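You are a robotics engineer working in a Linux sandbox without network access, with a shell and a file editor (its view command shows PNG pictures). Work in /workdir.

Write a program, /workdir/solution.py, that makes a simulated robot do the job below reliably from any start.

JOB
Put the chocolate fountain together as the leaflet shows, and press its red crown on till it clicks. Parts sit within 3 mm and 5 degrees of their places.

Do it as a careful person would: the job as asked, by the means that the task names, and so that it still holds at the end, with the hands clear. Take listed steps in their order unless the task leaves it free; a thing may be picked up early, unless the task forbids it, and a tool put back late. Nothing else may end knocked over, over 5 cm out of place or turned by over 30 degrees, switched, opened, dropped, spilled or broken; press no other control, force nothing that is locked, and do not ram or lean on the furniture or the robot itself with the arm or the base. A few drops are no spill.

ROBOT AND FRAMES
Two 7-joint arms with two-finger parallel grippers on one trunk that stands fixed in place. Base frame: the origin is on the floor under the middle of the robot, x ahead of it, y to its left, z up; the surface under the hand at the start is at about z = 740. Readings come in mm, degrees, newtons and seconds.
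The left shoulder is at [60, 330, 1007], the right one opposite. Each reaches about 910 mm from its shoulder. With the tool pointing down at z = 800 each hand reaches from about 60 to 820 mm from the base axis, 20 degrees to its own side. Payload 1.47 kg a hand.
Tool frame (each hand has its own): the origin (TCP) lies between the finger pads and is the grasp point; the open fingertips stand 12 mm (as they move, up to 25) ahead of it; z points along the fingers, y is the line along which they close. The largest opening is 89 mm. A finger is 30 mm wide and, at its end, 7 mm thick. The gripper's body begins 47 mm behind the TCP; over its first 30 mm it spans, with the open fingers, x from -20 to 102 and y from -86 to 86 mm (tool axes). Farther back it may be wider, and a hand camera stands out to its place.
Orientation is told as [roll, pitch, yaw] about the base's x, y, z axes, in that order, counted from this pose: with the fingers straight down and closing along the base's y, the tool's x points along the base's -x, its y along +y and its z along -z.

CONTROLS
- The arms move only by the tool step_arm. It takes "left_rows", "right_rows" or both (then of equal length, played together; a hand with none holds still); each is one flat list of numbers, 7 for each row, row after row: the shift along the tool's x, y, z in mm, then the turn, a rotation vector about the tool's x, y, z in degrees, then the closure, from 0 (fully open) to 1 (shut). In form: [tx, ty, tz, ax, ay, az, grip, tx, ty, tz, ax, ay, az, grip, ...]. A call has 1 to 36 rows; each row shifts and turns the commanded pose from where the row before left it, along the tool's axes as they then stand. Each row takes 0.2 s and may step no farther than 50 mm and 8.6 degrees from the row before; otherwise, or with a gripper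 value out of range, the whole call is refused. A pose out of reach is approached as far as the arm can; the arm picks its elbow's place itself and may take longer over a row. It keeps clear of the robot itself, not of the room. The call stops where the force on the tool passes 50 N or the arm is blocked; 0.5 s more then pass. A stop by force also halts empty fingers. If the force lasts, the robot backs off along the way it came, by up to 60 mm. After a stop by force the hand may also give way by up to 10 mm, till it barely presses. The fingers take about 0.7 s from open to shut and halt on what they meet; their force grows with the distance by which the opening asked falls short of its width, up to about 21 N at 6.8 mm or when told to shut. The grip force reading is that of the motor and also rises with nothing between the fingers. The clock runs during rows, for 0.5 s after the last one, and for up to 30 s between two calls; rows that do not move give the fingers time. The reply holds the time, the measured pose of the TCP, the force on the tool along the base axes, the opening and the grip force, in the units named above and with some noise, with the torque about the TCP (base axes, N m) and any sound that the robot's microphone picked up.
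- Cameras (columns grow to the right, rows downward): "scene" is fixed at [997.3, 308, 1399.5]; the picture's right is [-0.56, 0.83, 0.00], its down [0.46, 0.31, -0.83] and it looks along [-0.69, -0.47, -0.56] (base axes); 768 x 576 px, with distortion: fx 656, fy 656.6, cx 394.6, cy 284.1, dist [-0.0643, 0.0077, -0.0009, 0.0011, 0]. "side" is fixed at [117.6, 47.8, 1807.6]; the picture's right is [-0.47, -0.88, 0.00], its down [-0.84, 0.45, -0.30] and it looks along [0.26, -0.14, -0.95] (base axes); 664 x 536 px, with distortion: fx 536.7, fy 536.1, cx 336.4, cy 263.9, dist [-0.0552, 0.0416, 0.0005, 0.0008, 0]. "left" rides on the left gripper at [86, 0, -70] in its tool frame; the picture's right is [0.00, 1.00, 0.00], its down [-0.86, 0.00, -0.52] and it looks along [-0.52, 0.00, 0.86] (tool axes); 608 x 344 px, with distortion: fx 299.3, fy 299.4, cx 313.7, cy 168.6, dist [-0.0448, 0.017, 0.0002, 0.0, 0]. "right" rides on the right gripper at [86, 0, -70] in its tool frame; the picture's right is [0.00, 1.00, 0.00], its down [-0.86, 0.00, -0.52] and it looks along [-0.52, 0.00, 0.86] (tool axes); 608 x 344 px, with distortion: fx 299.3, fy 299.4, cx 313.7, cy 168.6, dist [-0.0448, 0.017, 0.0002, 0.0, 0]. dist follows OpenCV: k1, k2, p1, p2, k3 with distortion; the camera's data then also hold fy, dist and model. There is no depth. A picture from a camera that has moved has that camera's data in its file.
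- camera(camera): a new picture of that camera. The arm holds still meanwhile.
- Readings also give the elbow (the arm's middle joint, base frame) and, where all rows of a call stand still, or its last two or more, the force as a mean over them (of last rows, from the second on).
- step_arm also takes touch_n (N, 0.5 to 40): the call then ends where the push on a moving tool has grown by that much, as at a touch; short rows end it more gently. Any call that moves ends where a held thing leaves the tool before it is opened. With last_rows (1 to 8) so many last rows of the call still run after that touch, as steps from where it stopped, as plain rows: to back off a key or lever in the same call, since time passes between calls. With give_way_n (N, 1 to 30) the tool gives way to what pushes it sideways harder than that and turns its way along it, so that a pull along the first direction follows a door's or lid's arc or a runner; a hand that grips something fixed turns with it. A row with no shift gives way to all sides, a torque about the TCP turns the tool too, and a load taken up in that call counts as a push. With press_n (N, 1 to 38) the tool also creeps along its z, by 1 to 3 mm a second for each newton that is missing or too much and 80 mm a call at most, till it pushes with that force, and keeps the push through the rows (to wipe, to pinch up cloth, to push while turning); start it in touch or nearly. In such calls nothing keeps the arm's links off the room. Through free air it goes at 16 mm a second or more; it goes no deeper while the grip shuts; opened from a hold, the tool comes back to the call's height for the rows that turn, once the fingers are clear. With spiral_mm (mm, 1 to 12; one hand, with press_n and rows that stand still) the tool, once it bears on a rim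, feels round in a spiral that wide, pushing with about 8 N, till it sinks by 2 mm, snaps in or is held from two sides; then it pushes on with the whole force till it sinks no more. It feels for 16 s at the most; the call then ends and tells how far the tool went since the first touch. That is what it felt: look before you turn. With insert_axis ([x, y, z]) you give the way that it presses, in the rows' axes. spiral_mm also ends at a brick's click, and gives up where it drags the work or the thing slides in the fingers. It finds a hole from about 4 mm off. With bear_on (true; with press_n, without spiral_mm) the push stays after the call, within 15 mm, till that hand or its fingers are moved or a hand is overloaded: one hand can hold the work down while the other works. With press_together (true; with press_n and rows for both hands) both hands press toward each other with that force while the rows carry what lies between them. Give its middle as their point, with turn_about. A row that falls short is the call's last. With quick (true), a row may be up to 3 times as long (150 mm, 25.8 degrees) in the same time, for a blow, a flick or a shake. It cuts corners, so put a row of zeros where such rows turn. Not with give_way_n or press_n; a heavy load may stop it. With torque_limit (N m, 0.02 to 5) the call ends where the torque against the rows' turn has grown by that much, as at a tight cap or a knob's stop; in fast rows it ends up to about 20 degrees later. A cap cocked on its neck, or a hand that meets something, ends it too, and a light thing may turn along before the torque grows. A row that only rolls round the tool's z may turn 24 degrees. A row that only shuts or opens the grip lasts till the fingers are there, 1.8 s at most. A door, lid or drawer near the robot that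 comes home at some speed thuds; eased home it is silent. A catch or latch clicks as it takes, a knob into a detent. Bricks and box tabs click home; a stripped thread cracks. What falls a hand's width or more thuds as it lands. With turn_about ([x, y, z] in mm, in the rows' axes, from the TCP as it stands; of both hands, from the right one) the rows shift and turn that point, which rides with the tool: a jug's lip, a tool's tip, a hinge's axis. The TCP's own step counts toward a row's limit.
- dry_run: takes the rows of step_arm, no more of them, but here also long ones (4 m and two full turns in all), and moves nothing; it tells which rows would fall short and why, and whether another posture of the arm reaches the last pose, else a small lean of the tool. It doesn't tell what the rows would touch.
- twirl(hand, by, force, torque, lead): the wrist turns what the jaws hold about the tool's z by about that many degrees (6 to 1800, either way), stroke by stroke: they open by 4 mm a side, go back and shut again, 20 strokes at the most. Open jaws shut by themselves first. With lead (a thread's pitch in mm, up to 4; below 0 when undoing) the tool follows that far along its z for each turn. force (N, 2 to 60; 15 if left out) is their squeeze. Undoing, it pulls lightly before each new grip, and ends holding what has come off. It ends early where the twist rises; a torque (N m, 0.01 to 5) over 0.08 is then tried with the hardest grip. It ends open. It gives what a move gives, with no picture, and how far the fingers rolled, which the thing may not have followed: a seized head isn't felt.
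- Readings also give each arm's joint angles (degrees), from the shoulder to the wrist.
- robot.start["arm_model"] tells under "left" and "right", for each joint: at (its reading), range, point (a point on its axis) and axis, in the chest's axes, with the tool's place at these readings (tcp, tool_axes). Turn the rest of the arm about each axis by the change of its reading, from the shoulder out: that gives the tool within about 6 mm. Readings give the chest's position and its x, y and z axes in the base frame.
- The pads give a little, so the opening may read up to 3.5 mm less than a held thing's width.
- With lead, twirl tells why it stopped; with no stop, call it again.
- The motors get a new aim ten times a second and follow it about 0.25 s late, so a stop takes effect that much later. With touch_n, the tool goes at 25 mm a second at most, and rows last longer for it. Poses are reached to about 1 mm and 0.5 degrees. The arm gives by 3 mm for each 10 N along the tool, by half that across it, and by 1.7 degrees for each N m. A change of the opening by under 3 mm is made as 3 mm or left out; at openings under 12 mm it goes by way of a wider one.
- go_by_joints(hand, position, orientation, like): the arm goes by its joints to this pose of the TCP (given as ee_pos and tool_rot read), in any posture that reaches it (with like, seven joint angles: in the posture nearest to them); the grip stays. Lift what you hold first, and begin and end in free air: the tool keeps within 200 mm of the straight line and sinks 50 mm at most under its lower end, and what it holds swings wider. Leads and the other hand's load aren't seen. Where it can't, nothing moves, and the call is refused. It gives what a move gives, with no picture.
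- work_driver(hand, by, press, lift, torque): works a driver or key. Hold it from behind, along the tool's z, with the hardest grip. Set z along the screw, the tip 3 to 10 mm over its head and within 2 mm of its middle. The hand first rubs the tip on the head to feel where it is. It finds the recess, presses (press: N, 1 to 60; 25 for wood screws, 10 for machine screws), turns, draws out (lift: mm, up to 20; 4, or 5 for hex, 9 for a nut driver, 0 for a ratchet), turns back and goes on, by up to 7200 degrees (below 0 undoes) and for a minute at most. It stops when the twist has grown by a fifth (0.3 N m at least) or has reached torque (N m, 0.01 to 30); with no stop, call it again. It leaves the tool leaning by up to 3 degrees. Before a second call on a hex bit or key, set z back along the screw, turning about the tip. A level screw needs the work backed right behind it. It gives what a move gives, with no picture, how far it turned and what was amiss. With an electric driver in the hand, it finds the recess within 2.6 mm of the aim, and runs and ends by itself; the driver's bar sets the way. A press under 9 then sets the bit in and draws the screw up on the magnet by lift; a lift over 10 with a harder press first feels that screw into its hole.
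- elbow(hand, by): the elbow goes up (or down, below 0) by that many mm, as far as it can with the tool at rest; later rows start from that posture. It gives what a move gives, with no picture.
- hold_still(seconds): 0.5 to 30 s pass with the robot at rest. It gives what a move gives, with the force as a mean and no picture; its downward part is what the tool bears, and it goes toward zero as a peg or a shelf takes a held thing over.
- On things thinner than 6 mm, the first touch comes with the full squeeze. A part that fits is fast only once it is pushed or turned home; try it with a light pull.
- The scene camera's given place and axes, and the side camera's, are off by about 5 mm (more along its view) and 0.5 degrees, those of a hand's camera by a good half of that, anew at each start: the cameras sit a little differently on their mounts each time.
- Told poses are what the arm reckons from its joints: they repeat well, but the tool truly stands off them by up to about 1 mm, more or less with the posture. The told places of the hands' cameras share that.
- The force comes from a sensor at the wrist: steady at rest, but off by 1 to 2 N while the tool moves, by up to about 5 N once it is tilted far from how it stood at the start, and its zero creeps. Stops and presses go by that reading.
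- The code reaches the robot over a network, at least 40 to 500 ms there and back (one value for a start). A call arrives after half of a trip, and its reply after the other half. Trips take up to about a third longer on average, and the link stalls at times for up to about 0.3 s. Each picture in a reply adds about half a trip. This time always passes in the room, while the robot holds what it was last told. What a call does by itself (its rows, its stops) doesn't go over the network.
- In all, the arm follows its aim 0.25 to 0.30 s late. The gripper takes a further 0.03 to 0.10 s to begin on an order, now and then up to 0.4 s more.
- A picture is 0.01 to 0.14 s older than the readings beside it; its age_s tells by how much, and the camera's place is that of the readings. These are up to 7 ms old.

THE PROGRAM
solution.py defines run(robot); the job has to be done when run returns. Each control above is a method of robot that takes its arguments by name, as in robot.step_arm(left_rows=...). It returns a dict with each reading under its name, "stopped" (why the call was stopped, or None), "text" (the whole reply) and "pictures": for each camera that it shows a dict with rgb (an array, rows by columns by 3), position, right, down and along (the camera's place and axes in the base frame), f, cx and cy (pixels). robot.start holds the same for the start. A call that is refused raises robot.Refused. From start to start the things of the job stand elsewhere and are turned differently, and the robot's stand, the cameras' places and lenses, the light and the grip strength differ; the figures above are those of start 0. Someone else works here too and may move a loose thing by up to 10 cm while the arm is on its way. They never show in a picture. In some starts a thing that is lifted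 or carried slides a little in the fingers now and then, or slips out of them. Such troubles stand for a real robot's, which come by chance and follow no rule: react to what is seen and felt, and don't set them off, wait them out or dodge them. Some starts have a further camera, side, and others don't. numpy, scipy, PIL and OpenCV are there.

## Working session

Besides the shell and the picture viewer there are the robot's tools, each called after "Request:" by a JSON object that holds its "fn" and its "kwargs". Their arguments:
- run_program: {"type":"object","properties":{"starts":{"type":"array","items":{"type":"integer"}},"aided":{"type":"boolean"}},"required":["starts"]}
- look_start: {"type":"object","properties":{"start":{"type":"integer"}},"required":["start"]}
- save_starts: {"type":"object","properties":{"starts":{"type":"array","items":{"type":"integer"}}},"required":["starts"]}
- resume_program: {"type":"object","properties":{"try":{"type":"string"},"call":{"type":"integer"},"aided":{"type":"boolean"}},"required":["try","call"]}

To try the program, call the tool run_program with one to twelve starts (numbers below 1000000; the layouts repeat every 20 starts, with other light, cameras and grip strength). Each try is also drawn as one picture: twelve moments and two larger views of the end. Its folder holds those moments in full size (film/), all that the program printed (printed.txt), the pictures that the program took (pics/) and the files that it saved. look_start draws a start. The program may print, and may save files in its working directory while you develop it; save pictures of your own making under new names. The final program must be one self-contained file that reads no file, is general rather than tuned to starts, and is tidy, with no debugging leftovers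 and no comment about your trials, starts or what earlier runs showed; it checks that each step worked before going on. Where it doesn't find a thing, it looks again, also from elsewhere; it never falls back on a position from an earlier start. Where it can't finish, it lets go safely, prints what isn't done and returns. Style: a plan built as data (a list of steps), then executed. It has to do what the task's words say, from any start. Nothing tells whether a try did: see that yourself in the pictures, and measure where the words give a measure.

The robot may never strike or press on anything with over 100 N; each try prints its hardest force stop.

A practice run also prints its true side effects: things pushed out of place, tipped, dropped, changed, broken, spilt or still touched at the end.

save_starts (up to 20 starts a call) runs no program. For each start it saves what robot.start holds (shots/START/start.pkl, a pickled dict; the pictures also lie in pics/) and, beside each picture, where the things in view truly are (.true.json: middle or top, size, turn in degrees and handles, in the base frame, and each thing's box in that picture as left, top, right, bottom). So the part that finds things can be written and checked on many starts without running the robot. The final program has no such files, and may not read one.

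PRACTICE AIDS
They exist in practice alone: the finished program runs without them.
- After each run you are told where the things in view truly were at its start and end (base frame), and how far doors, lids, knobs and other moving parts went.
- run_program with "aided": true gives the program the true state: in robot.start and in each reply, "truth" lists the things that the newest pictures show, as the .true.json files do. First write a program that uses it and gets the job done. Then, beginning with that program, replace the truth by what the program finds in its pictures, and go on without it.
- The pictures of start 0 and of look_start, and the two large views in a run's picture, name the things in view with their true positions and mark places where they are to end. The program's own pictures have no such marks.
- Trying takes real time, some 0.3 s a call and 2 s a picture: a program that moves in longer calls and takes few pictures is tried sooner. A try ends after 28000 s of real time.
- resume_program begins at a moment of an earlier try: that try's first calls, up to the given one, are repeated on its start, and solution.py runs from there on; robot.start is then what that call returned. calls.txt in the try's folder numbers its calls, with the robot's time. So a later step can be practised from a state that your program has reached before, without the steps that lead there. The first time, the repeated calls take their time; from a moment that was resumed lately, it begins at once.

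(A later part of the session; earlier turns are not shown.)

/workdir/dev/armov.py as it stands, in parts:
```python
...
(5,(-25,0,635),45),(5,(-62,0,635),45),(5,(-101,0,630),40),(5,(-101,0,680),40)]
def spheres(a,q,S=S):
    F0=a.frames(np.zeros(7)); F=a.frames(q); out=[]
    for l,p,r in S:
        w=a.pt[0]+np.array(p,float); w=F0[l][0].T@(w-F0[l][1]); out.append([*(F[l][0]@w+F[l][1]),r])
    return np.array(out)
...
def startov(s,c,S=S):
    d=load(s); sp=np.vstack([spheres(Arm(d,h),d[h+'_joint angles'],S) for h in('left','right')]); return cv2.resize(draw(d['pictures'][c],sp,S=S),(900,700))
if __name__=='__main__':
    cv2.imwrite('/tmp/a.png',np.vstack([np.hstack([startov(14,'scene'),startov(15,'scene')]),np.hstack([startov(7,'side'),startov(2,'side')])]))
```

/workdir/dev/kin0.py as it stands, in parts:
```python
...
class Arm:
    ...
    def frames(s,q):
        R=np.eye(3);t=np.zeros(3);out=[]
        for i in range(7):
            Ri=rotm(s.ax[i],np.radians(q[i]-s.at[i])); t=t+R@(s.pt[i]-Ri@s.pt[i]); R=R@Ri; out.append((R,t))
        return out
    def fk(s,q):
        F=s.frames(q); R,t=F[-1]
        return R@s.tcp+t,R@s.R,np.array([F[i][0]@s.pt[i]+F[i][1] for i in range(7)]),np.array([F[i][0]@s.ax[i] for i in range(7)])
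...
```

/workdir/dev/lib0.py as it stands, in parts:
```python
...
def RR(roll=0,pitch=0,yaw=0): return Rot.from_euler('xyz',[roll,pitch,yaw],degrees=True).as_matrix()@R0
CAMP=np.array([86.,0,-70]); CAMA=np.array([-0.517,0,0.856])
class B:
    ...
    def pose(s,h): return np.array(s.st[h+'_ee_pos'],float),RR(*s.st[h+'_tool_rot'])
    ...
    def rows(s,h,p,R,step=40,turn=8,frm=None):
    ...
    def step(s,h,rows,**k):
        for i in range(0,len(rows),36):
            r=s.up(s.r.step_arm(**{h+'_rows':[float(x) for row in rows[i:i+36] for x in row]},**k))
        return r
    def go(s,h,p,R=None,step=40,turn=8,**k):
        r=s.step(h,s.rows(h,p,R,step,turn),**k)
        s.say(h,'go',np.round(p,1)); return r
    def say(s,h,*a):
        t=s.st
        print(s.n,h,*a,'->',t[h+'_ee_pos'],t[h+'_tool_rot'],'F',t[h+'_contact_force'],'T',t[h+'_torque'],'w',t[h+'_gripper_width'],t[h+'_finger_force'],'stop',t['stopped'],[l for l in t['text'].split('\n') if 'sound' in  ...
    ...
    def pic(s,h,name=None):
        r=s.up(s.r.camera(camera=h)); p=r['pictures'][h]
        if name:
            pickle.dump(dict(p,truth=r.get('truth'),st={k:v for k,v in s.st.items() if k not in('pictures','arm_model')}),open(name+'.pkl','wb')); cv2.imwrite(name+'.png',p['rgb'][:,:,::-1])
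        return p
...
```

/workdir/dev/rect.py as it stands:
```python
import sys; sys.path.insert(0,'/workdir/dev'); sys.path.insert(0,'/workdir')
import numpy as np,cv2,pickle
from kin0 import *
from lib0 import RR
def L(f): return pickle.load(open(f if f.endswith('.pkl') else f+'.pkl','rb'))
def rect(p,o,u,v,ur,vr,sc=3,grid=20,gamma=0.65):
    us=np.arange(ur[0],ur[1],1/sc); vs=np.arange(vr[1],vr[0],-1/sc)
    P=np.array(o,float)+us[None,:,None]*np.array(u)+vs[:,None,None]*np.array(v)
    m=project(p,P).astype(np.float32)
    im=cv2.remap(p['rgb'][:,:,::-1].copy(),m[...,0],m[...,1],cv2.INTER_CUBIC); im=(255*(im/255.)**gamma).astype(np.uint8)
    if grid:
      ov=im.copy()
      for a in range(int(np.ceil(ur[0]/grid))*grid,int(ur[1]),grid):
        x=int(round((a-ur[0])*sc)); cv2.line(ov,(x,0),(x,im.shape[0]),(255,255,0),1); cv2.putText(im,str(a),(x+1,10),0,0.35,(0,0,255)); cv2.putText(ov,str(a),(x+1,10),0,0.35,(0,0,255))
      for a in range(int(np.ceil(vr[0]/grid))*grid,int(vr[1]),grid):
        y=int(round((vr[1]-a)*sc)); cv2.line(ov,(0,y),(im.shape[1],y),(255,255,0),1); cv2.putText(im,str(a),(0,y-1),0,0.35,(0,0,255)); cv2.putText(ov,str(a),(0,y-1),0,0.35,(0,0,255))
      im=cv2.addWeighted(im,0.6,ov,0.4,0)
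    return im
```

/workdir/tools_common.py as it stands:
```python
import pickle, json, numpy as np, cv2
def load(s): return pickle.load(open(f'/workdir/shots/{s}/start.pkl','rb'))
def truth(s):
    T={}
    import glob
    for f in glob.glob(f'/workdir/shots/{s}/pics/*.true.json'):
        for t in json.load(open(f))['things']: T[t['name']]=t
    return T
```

View /tmp/a.png

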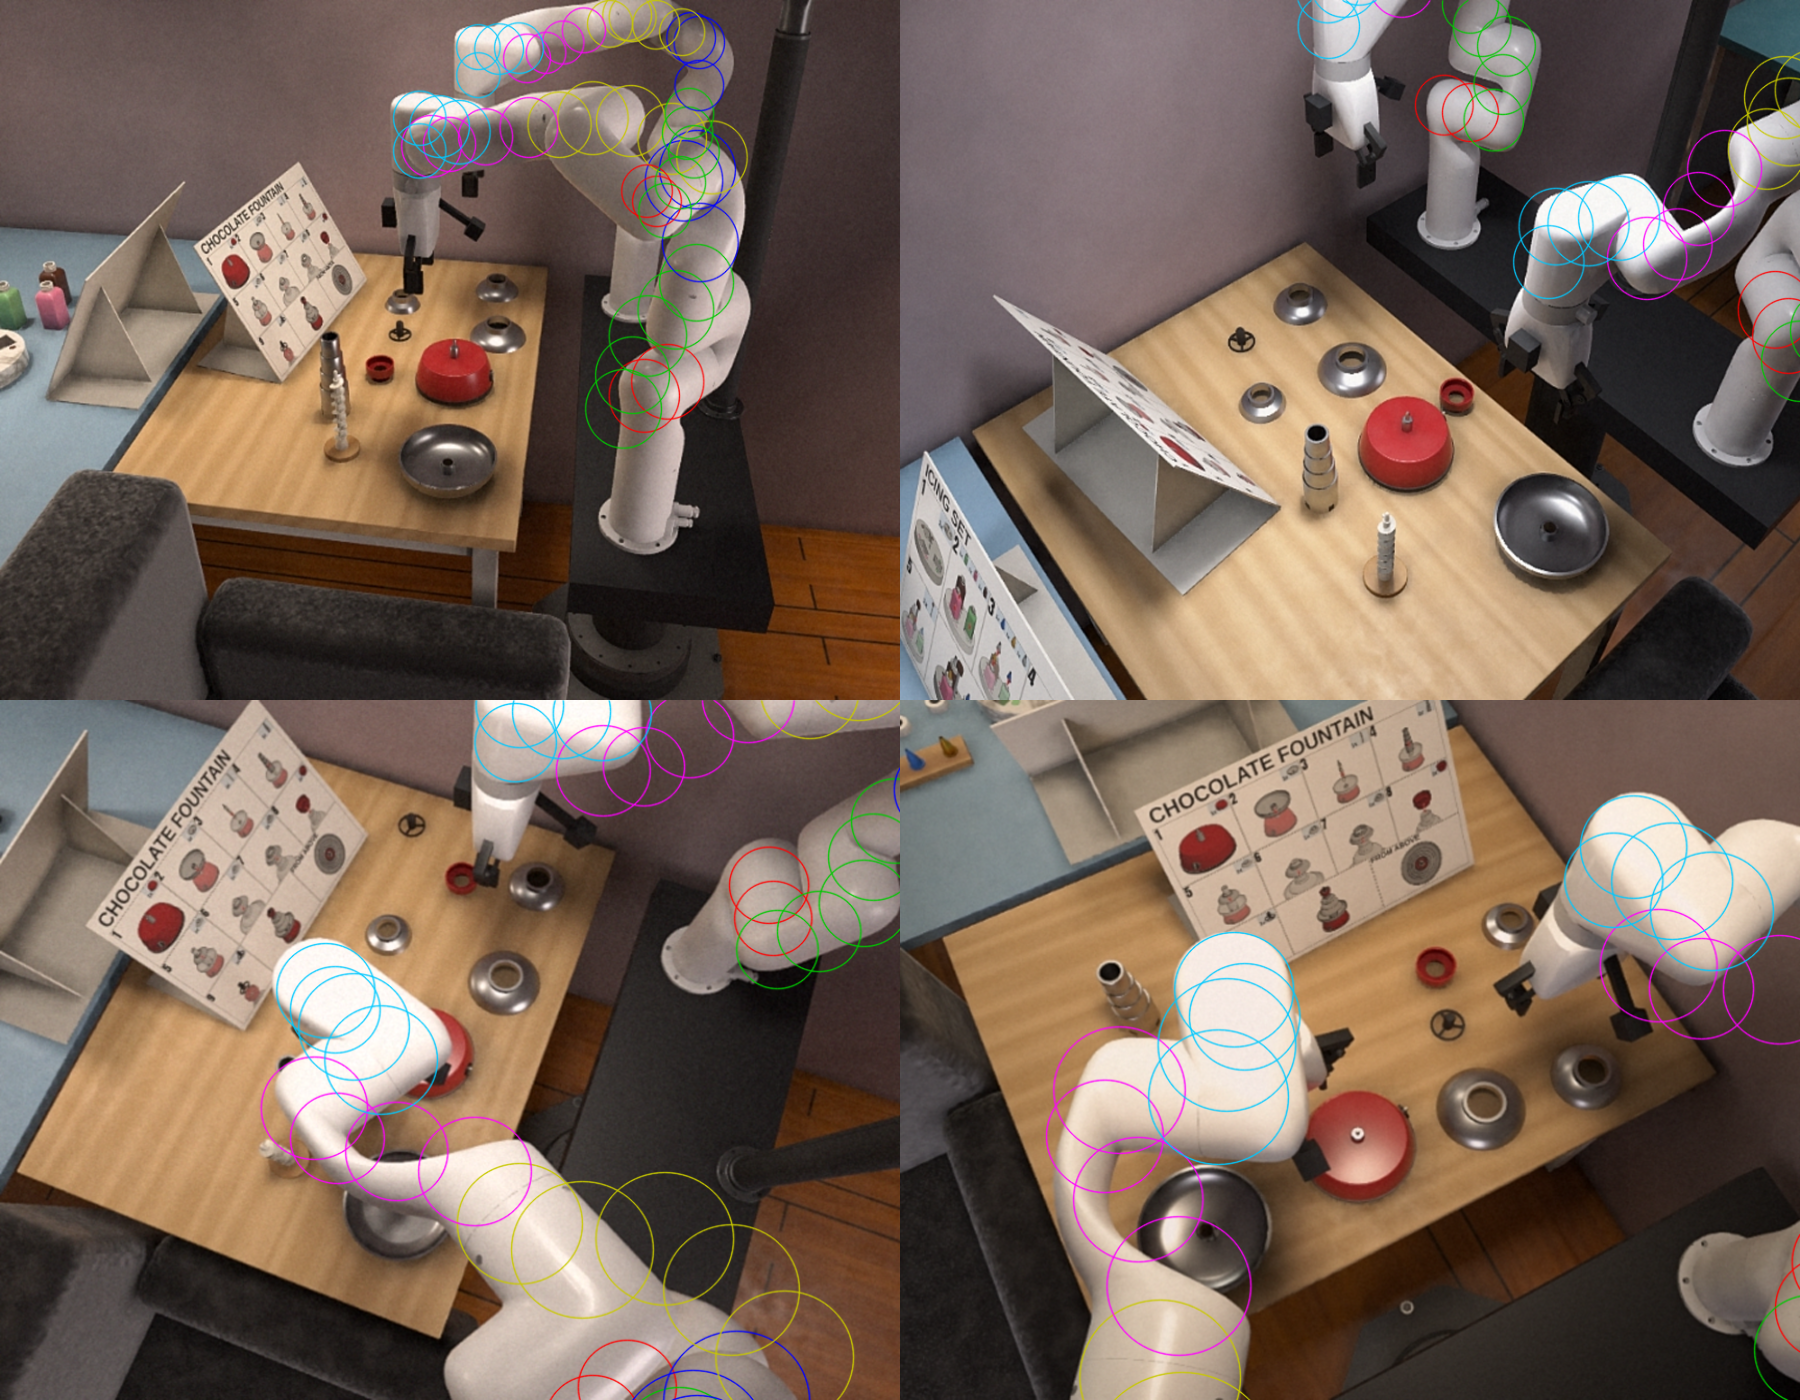

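```bash
cd /workdir; cat > dev/mk.sh <<'E'
#!/bin/bash
cat /workdir/dev/lib0.py /workdir/dev/kin0.py "$1" > /workdir/solution.py
E
cat > dev/e5.py <<'E'
def run(robot):
    b=B(robot)
    A=Arm(robot.start,'left'); 
    def goq(h,q):
        p,R,_,_=Arm(robot.start,h).fk(np.array(q,float)); return b.gj(h,p,R,like=q)
    goq('left',[0,10,0,90,0,70,-100])
    goq('left',[0,45,0,30,0,60,-100])
    R=RR(0,-69,90)
    b.go('right',[380,-300,1150],RR())
    b.gj('right',np.array([330,-170,1200])-R@CAMP,R)
    b.pic('right','arm0')
    goq('left',[0,50,45,25,0,60,-100])
    goq('left',[0,55,90,20,0,60,-100]); b.pic('right','arm1')
    goq('left',[0,55,90,20,-90,60,-100]); b.pic('right','arm2')
    # repeatability of small corrections
    goq('left',[20,10,0,90,0,70,-100])
    p,R=b.pose('left'); p=np.round(p)
    for d in ([0,0,-50],[0,0,-50],[0,0,-50],[0.5,0,-50],[1,0,-50],[1,1,-50],[1,1,-50],[0,0,-80],[0,0,-80],[0,0,-80]):
        b.go('left',p+d,R,step=10)
    for i in range(4):
        r=b.step('left',[[0.3,0,0,0,0,0,0]]); b.say('left','rel')
    for i in range(3):
        r=b.step('left',[[0,0,0,0,0,0,0]]*3); b.say('left','still')
    print(robot.dry_run(left_rows=[0,0,100,0,0,0,0]))
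    print(robot.elbow(hand='left',by=-30)['text'])
E
dev/mk.sh dev/e5.py
```

```text
(no output)
```

Request:
{"fn": "run_program", "kwargs": {"starts": [0]}}

```text
start 0: the program ran to its end; ended at 26 s after 30 calls; force stops 0; side effects: none; picture: runs/006_start0/film.png
truly, at the start (base frame, mm): fountain base middle [365.0, -89.0, 789.0], turned -93.0 degrees; fountain basin middle [281.0, 154.0, 758.0], turned 74.0 degrees; fountain auger middle [594.0, 72.0, 827.0], turned -89.0 degrees; fountain tower middle [518.0, -37.0, 820.0], turned 116.0 degrees; large fountain tier middle [315.0, -249.0, 757.0], turned -88.0 degrees; middle fountain tier middle [256.0, -432.0, 755.0], turned 87.0 degrees; small fountain tier middle [492.0, -500.0, 754.0], turned -2.0 degrees; auger guide middle [455.0, -288.0, 756.0], turned -21.0 degrees; fountain crown middle [375.0, -384.0, 755.0], turned -86.0 degrees; drying peg middle [594.0, 72.0, 752.0], turned -89.0 degrees; fountain leaflet middle [701.0, -231.0, 873.0], turned -83.0 degrees
truly, at the end (base frame, mm): fountain base middle [365.0, -89.0, 789.0], turned -93.0 degrees; fountain basin middle [281.0, 154.0, 758.0], turned 74.0 degrees; fountain auger middle [594.0, 72.0, 827.0], turned -89.0 degrees; fountain tower middle [518.0, -37.0, 820.0], turned 116.0 degrees; large fountain tier middle [315.0, -249.0, 757.0], turned -88.0 degrees; middle fountain tier middle [256.0, -432.0, 755.0], turned 87.0 degrees; small fountain tier middle [492.0, -500.0, 754.0], turned -2.0 degrees; auger guide middle [455.0, -288.0, 756.0], turned -21.0 degrees; fountain crown middle [375.0, -384.0, 755.0], turned -86.0 degrees; drying peg middle [594.0, 72.0, 752.0], turned -89.0 degrees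; fountain leaflet middle [701.0, -231.0, 873.0], turned -83.0 degrees
[]
12 left go [ 598.  136. 1024.] -> [598.3, 135.3, 1024.1] [-10.0, -1.7, 60.3] F [-0.1, 0.6, 0.1] T [-0.08, 0.0, -0.01] w 88.9 0.0 stop None []
13 left go [ 598.  137. 1024.] -> [598.2, 137.5, 1024.1] [-10.0, -1.7, 60.3] F [0.1, 0.6, 0.1] T [-0.09, 0.0, -0.01] w 88.9 0.1 stop None []
14 left go [ 598.  137. 1024.] -> [598.2, 137.3, 1024.0] [-10.0, -1.7, 60.3] F [0.0, 0.6, -0.1] T [-0.09, 0.0, -0.02] w 88.9 0.1 stop None []
15 left go [597. 136. 994.] -> [597.0, 135.0, 993.9] [-9.9, -1.7, 60.3] F [0.0, 0.7, 0.2] T [-0.1, 0.0, -0.01] w 88.9 0.0 stop None []
16 left go [597. 136. 994.] -> [597.0, 136.5, 994.1] [-10.0, -1.7, 60.3] F [0.1, 0.6, -0.1] T [-0.1, 0.02, -0.01] w 88.9 0.1 stop None []
17 left go [597. 136. 994.] -> [597.1, 136.5, 993.9] [-10.0, -1.7, 60.3] F [0.0, 0.5, 0.1] T [-0.08, 0.0, -0.01] w 88.9 0.1 stop None []
18 left rel -> [596.1, 135.6, 993.9] [-10.0, -1.7, 60.3] F [0.2, 0.7, -0.1] T [-0.11, 0.02, -0.02] w 88.9 0.0 stop None []
19 left rel -> [596.2, 135.7, 993.9] [-10.0, -1.7, 60.3] F [0.2, 0.7, -0.1] T [-0.09, 0.02, -0.02] w 88.9 0.1 stop None []
20 left rel -> [596.2, 135.7, 993.9] [-10.0, -1.7, 60.3] F [-0.1, 0.6, -0.1] T [-0.09, -0.02, -0.02] w 88.9 0.1 stop None []
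21 left rel -> [595.9, 134.3, 994.1] [-10.0, -1.7, 60.3] F [0.3, 0.6, -0.1] T [-0.1, 0.03, -0.02] w 88.9 0.1 stop None []
22 left still -> [596.0, 134.7, 994.1] [-10.0, -1.7, 60.3] F [0.2, 0.6, -0.1] T [-0.09, 0.03, -0.01] w 88.9 0.1 stop None []
23 left still -> [596.0, 134.7, 994.1] [-10.0, -1.7, 60.3] F [0.0, 0.5, 0.1] T [-0.08, 0.0, -0.01] w 88.9 0.2 stop None []
24 left still -> [596.0, 134.7, 994.1] [-10.0, -1.7, 60.3] F [0.0, 0.6, -0.1] T [-0.09, 0.0, -0.01] w 88.9 0.1 stop None []
{'stopped': None, 'text': 'every row is in reach', 'every row is in reach': '', 'pictures': {}}
clock: 26.4
left_ee_pos: [595.9, 134.6, 994.0]
left_tool_rot: [-10.0, -1.8, 60.3]
left_contact_force: [0.3, 1.0, -0.4]
left_torque: [-0.14, 0.03, -0.04]
left_gripper_width: 88.9
left_finger_force: 0.0
left_joint angles: [-41.1, 28.1, 73.7, 100.5, -32.0, 63.6, -79.0]
left_elbow: [206.9, 391.0, 1259.0]
right_ee_pos: [330.1, -73.8, 1254.7]
right_tool_rot: [0.2, -68.9, 90.0]
right_contact_force: [0.4, 0.1, -0.5]
right_torque: [0.07, 0.02, 0.06]
right_gripper_width: 88.9
right_finger_force: 0.1
right_joint angles: [6.4, -39.7, 0.5, 130.1, 69.1, 83.7, 92.1]
right_elbow: [-85.9, -346.1, 1265.9]
chest position: [0.0, 0.0, 1007.0]
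chest axes: [[1.0, 0.0001, 0.0], [-0.0001, 1.0, 0.0], [0.0, 0.0, 1.0]]
```

```bash
cd /workdir; head -12 runs/006_start0/printed.txt | cut -c1-160;  python3 -c "
import sys; sys.path.insert(0,'dev')
from armov import *
d=load(0); a=Arm(d,'left'); ims=[]
for n in ('arm0','arm1','arm2'):
    p=L('runs/006_start0/'+n); q=p['st']['left_joint angles']; F=a.frames(q); F0=a.frames(np.zeros(7))
    # plane of the forearm
    R=F[3][0]@F0[3][0].T; o=F[3][0]@(F0[3][0].T@(a.pt[0]-F0[3][1]))+F[3][1]
    v=R[:,0] if n=='arm0' else R[:,1]
    if n!='arm0': o=o+R[:,0]*0
    ims.append(rect(p,o,R[:,2],v,(-70,760),(-150,150),1.7,20))
cv2.imwrite('/tmp/a.png',np.vstack(ims))
"
```

```text
1 left gj [ 631.   330.3 1073.4] [1.1, 9.9, -1.4, 90.1, 0.2, 69.8, -100.1] -> [631.2, 331.5, 1074.0] [-10.0, -1.8, 80.3] F [-0.1, 0.5, 0.3] T [-0.07, -0.01, -0.
refused it found no way there; nothing moved
2 right go [ 380 -300 1150] -> [379.4, -301.2, 1150.3] [-0.2, -0.1, 0.0] F [-0.1, -0.2, -0.5] T [0.02, -0.01, 0.0] w 88.9 0.0 stop None []
3 right gj [ 330.   -73.8 1255.2] [6.4, -39.6, 0.5, 130.0, 69.1, 83.7, 92.1] -> [330.2, -73.4, 1254.8] [0.2, -68.9, 90.1] F [0.6, 0.2, -0.4] T [0.05, 0.02, 0.08
refused it found no way there; nothing moved
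refused it found no way there; nothing moved
refused it found no way there; nothing moved
7 left gj [ 596.6  134.9 1073.4] [17.7, 9.8, 2.3, 90.2, -0.4, 69.8, -99.8] -> [596.8, 136.5, 1073.6] [-10.0, -1.7, 60.3] F [0.1, 0.7, -0.2] T [-0.11, 0.01, -0.0
8 left go [ 597.  136. 1024.] -> [597.4, 134.2, 1023.6] [-10.0, -1.7, 60.3] F [0.0, 0.8, -0.1] T [-0.12, -0.01, -0.02] w 88.9 0.0 stop None []
9 left go [ 597.  136. 1024.] -> [596.4, 136.3, 1023.5] [-10.0, -1.7, 60.3] F [0.1, 0.6, 0.2] T [-0.09, 0.02, -0.01] w 88.9 0.1 stop None []
10 left go [ 597.  136. 1024.] -> [596.9, 135.3, 1024.9] [-10.0, -1.7, 60.3] F [-0.1, 0.6, 0.1] T [-0.09, -0.02, -0.02] w 88.9 0.2 stop None []
11 left go [ 597.5  136.  1024. ] -> [597.1, 137.0, 1023.7] [-10.0, -1.7, 60.3] F [0.1, 0.6, 0.1] T [-0.09, 0.02, -0.02] w 88.9 0.1 stop None []
```

View /tmp/a.png

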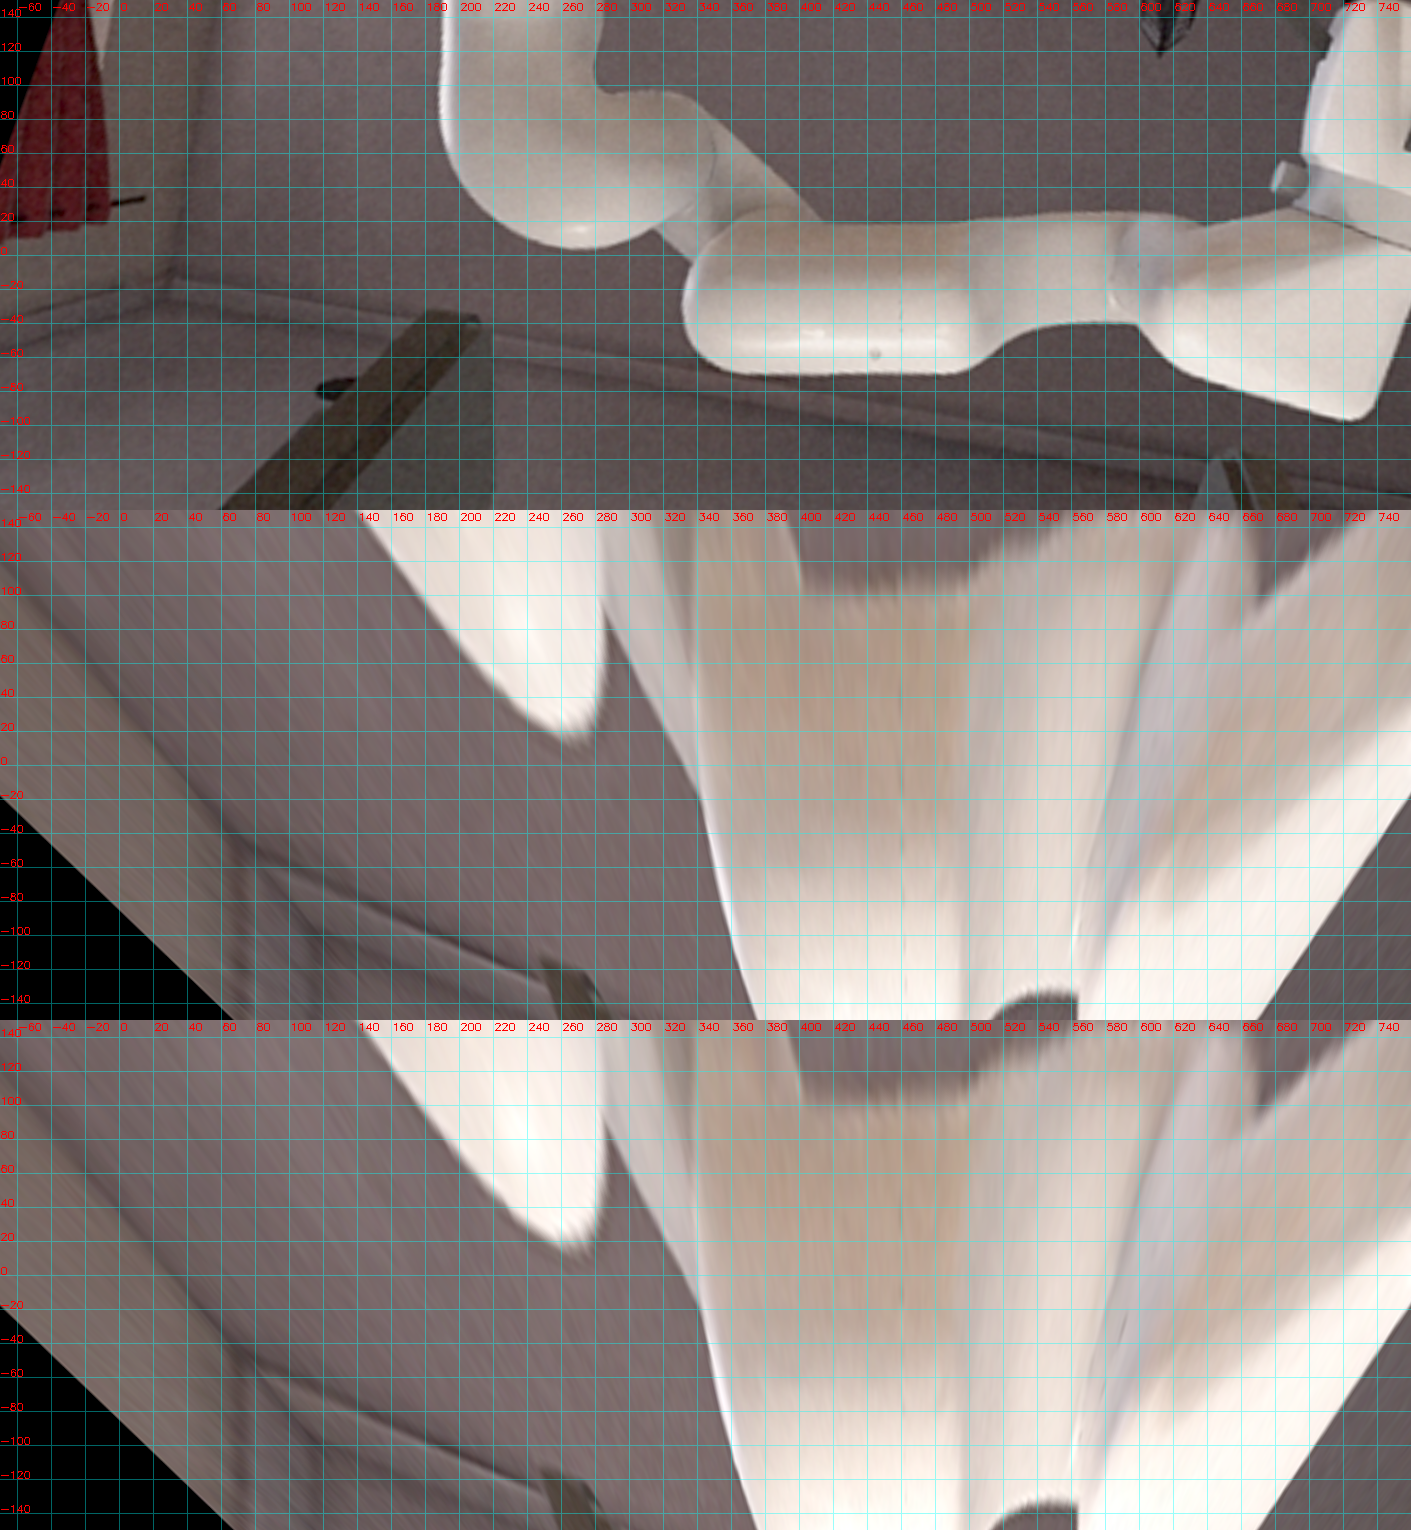

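```bash
cd /workdir; python3 - <<'E'
import re
s=open('dev/armov.py').read()
a=s.index('S=[(0'); b=s.index('def spheres')
s=s[:a]+'''S=[(0,(0,0,0),52),(0,(0,-35,0),50),
(1,(0,-95,0),50),(1,(0,-92,65),50),(1,(0,-88,125),48),(1,(0,-10,130),50),(1,(0,0,180),47),
(2,(2,0,235),48),(2,(25,-5,280),48),(2,(52,-5,293),48),(2,(52,35,293),48),
(3,(52,85,293),46),(3,(15,82,335),46),(3,(-25,72,378),46),(3,(-25,5,378),46),(3,(-25,0,430),46),(3,(-25,0,480),46),
(4,(-25,35,525),38),(4,(-25,72,580),34),(4,(-25,68,635),42),
(5,(-25,15,635),44),(5,(-25,-25,635),44),(5,(-65,0,630),44),(5,(-101,0,622),44),(5,(-101,0,680),40)]
'''+s[b:]
s=s.replace("np.array(p,float);","np.array(p,float)*[1,np.sign(a.pt[0][1]),1];")
s=s.replace("startov(14,'scene'),startov(15,'scene')]),np.hstack([startov(7,'side'),startov(2,'side')","startov(14,'scene'),startov(13,'scene')]),np.hstack([startov(0,'side'),startov(9,'side')")
open('dev/armov.py','w').write(s)
E
python3 dev/armov.py
```

```text
(no output)
```

View /tmp/a.png

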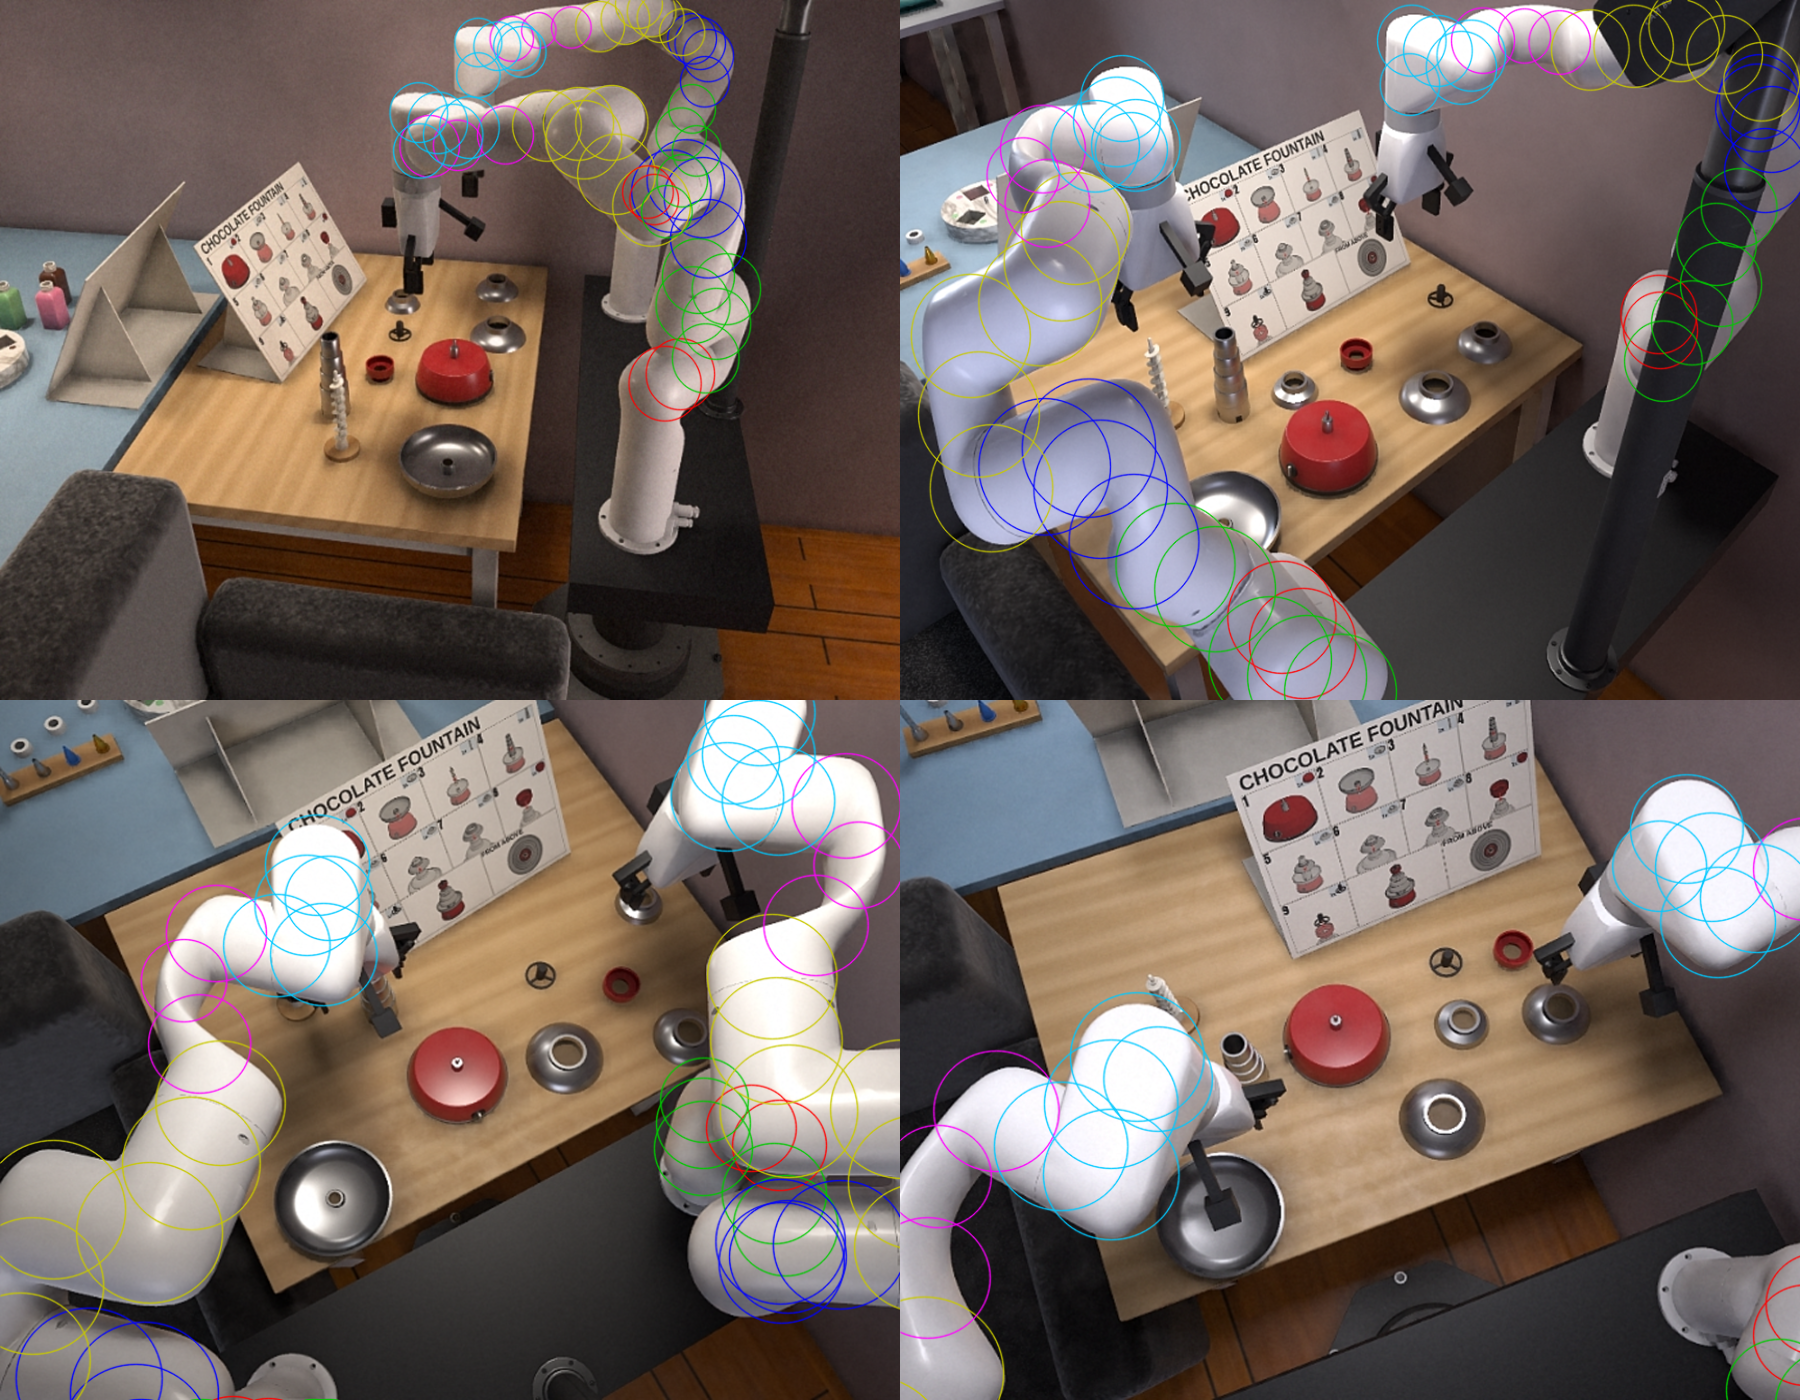

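```bash
cd /workdir; head -12 runs/004_start0/calls.txt | cut -c1-150; python3 -c "
import sys; sys.path.insert(0,'dev')
from armov import *
ims=[]
for s,c in ((7,'right'),(7,'side'),(14,'side'),(0,'side')):
    p=load(s)['pictures'][c]; ims.append(rect(p,[0,0,740],[0,-1,0],[1,0,0],(-600,700),(-100,1050),0.68,100,1))
cv2.imwrite('/tmp/a.png',np.vstack([np.hstack(ims[:2]),np.hstack(ims[2:])]))
a=Arm(load(7),'right')
for n in ['middletier_top','middletier_mid','middletier_low','smalltier_top','augerguide_top','augerguide_mid','crown_top','crown_mid']:
    s=L('runs/003_start7/'+n)['st']; sp=spheres(a,s['right_joint angles']); i=np.argmin(sp[:,1]-sp[:,3]); print(n,i,sp[i].round(),(sp[i,1]-sp[i,3]).round())
for s in range(20):
    d=load(s); sp=spheres(Arm(d,'right'),d['right_joint angles']); i=np.argmin(sp[:,1]-sp[:,3]); print(s,i,(sp[i,1]-sp[i,3]).round(),end='; ')
"
```

```text
1 1.6 s step_arm
2 7.0 s go_by_joints
3 9.0 s step_arm
4 9.0 s camera
5 9.1 s camera
6 9.2 s camera
7 10.5 s step_arm
8 10.5 s camera
9 15.8 s go_by_joints
10 15.9 s camera
11 16.0 s camera
12 16.1 s camera
middletier_top 11 [ -12. -443. 1286.   46.] -489.0
middletier_mid 12 [  70. -454. 1274.   46.] -500.0
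middletier_low 12 [  68. -454. 1273.   46.] -500.0
smalltier_top 12 [  67. -454. 1273.   46.] -500.0
augerguide_top 12 [  85. -452. 1279.   46.] -498.0
augerguide_mid 12 [  94. -454. 1278.   46.] -500.0
crown_top 12 [  96. -453. 1279.   46.] -499.0
crown_mid 11 [ 118. -446. 1288.   46.] -492.0
0 19 -429.0; 1 11 -543.0; 2 11 -490.0; 3 19 -473.0; 4 11 -544.0; 5 11 -493.0; 6 19 -441.0; 7 11 -485.0; 8 11 -492.0; 9 11 -488.0; 10 11 -489.0; 11 19 -427.0; 12 11 -492.0; 13 11 -492.0; 14 11 -483.0; 15 11 -488.0; 16 11 -488.0; 17 11 -538.0; 18 11 -484.0; 19 11 -487.0; 
```

View /tmp/a.png

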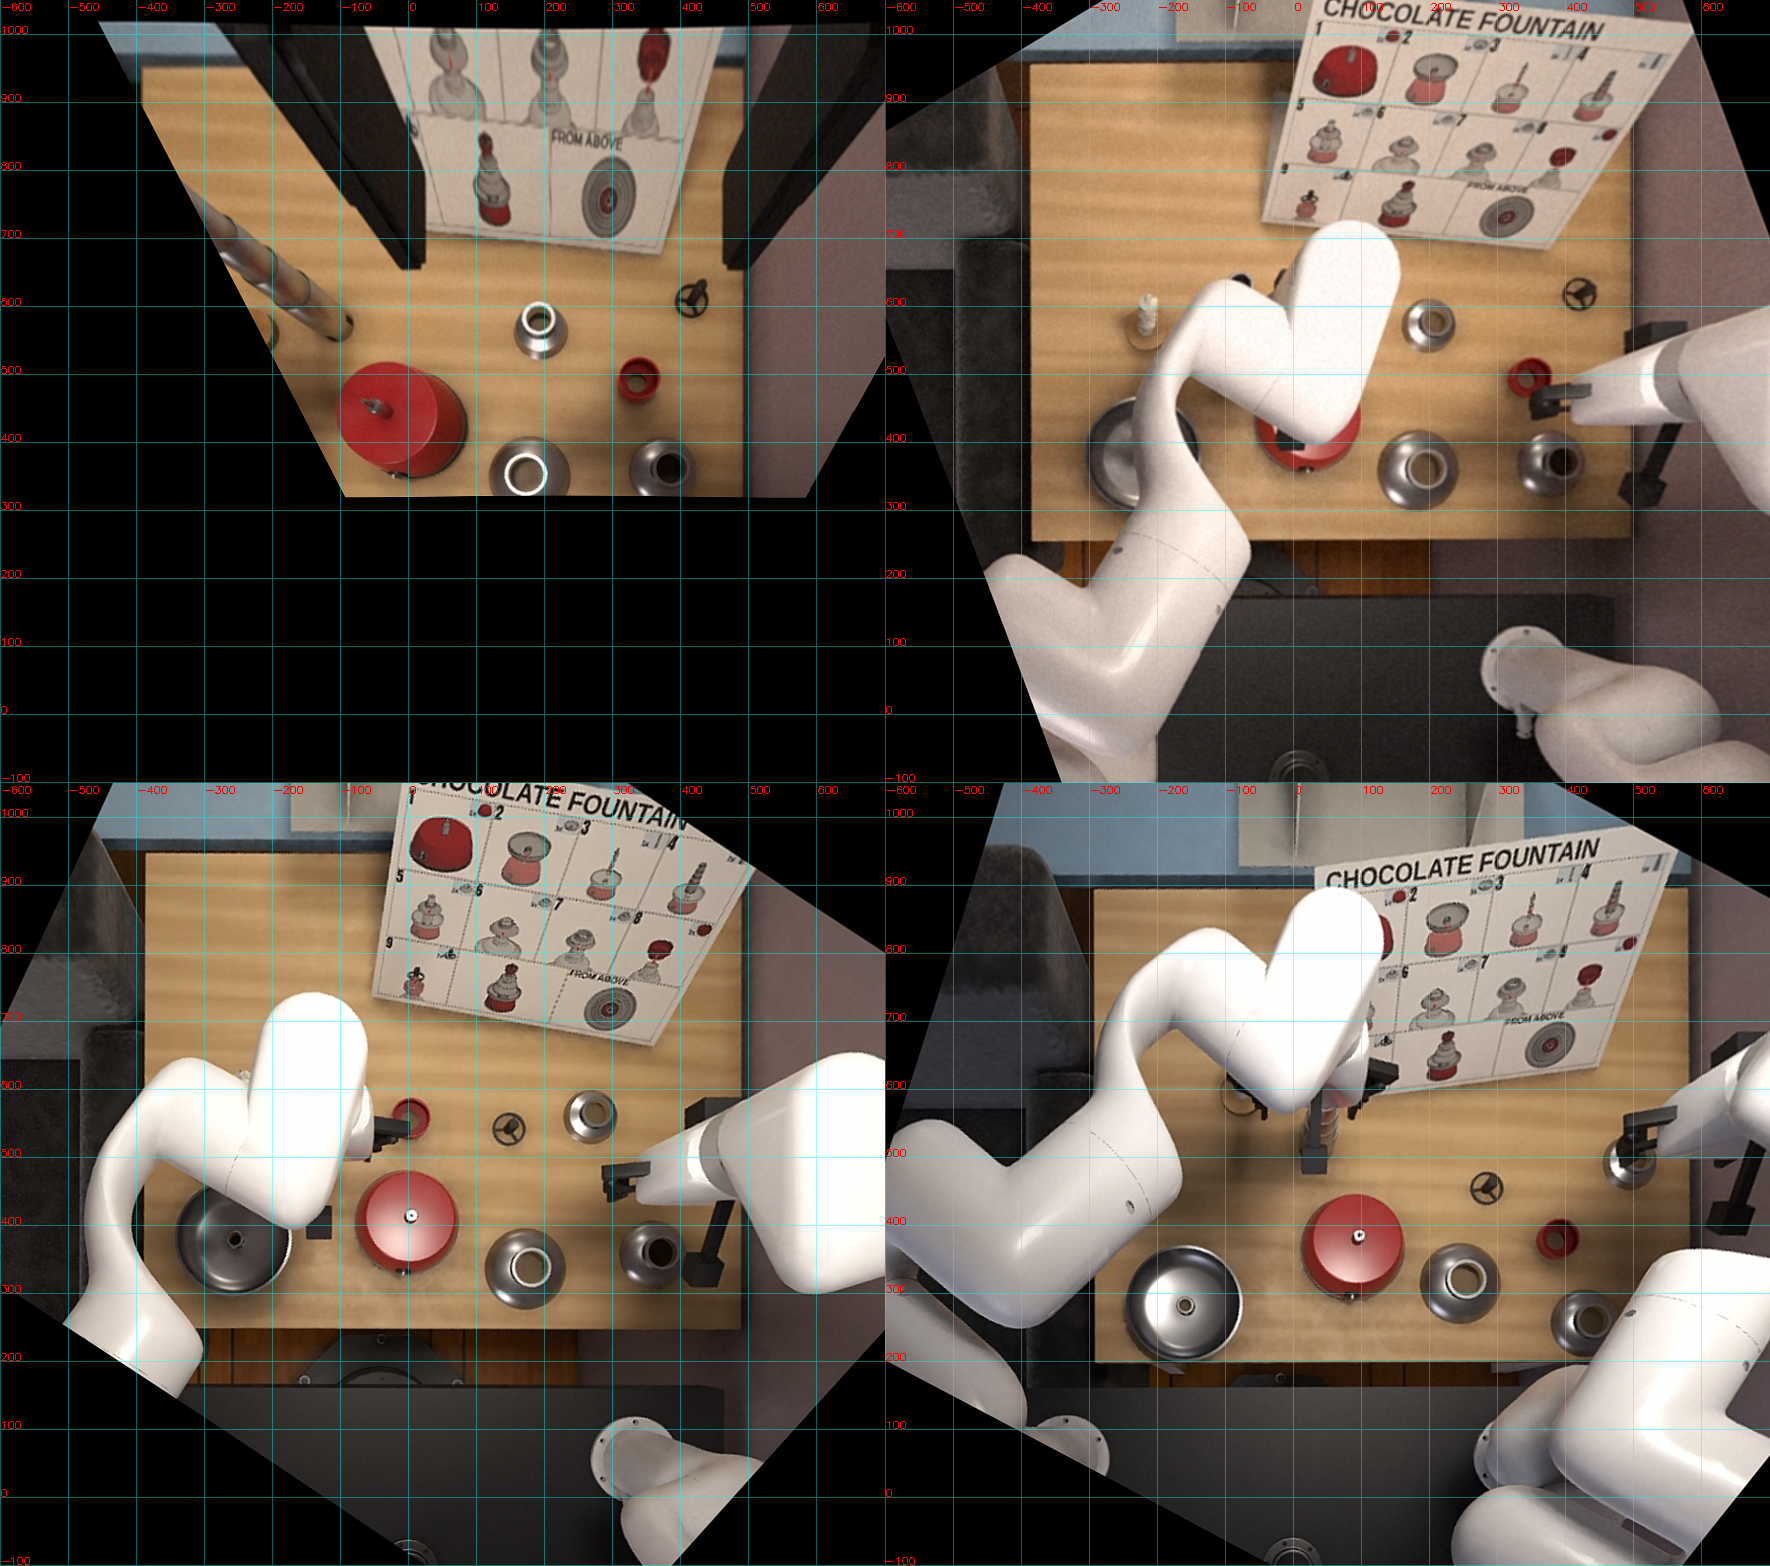

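```bash
cd /workdir; cat > dev/e6.py <<'E'
def run(robot):
    b=B(robot)
    T={t['name']:t for t in robot.start['truth']}
    def foot(n): t=T[n]; return np.array([*t['centre'][:2],740.])
    h='left'
    b.gj(h,[400,100,1050],RR(0,0,-60),like=[30,-10,0,110,0,75,120])
    for n,az,z,d in (('fountain base',-80,50,210),('small fountain tier',-10,15,170),('large fountain tier',-150,15,180),('fountain auger',-40,30,170),('fountain basin',-40,20,200)):
        p=foot(n); k=n.replace('fountain','').replace(' ','')
        views=[(-45,az,d),(0,az,d),(20,az+40,d)]
        if n=='fountain auger': views=[(-30,az,170),(0,az,290)]
        if n=='fountain basin': views=[(0,az,200),(20,az+40,d)]
        for i,(t,a,dd) in enumerate(views):
            R=RR(0,t,a); c=p+[0,0,z]-dd*(R@CAMA)
            if t==-45: c[2]=max(c[2],830)
            tcp=c-R@CAMP
            r=robot.dry_run(left_rows=[float(x) for x in b.rows(h,[tcp[0],tcp[1],1000],R,1e4,1e4)[0]]); print(r['text'])
            b.go(h,[tcp[0],tcp[1],1000],R); b.go(h,tcp,R); b.pic(h,f'{k}{i}'); b.go(h,[tcp[0],tcp[1],1000],R)
            print(b.st['left_joint angles'])
E
dev/mk.sh dev/e6.py
```

```text
(no output)
```

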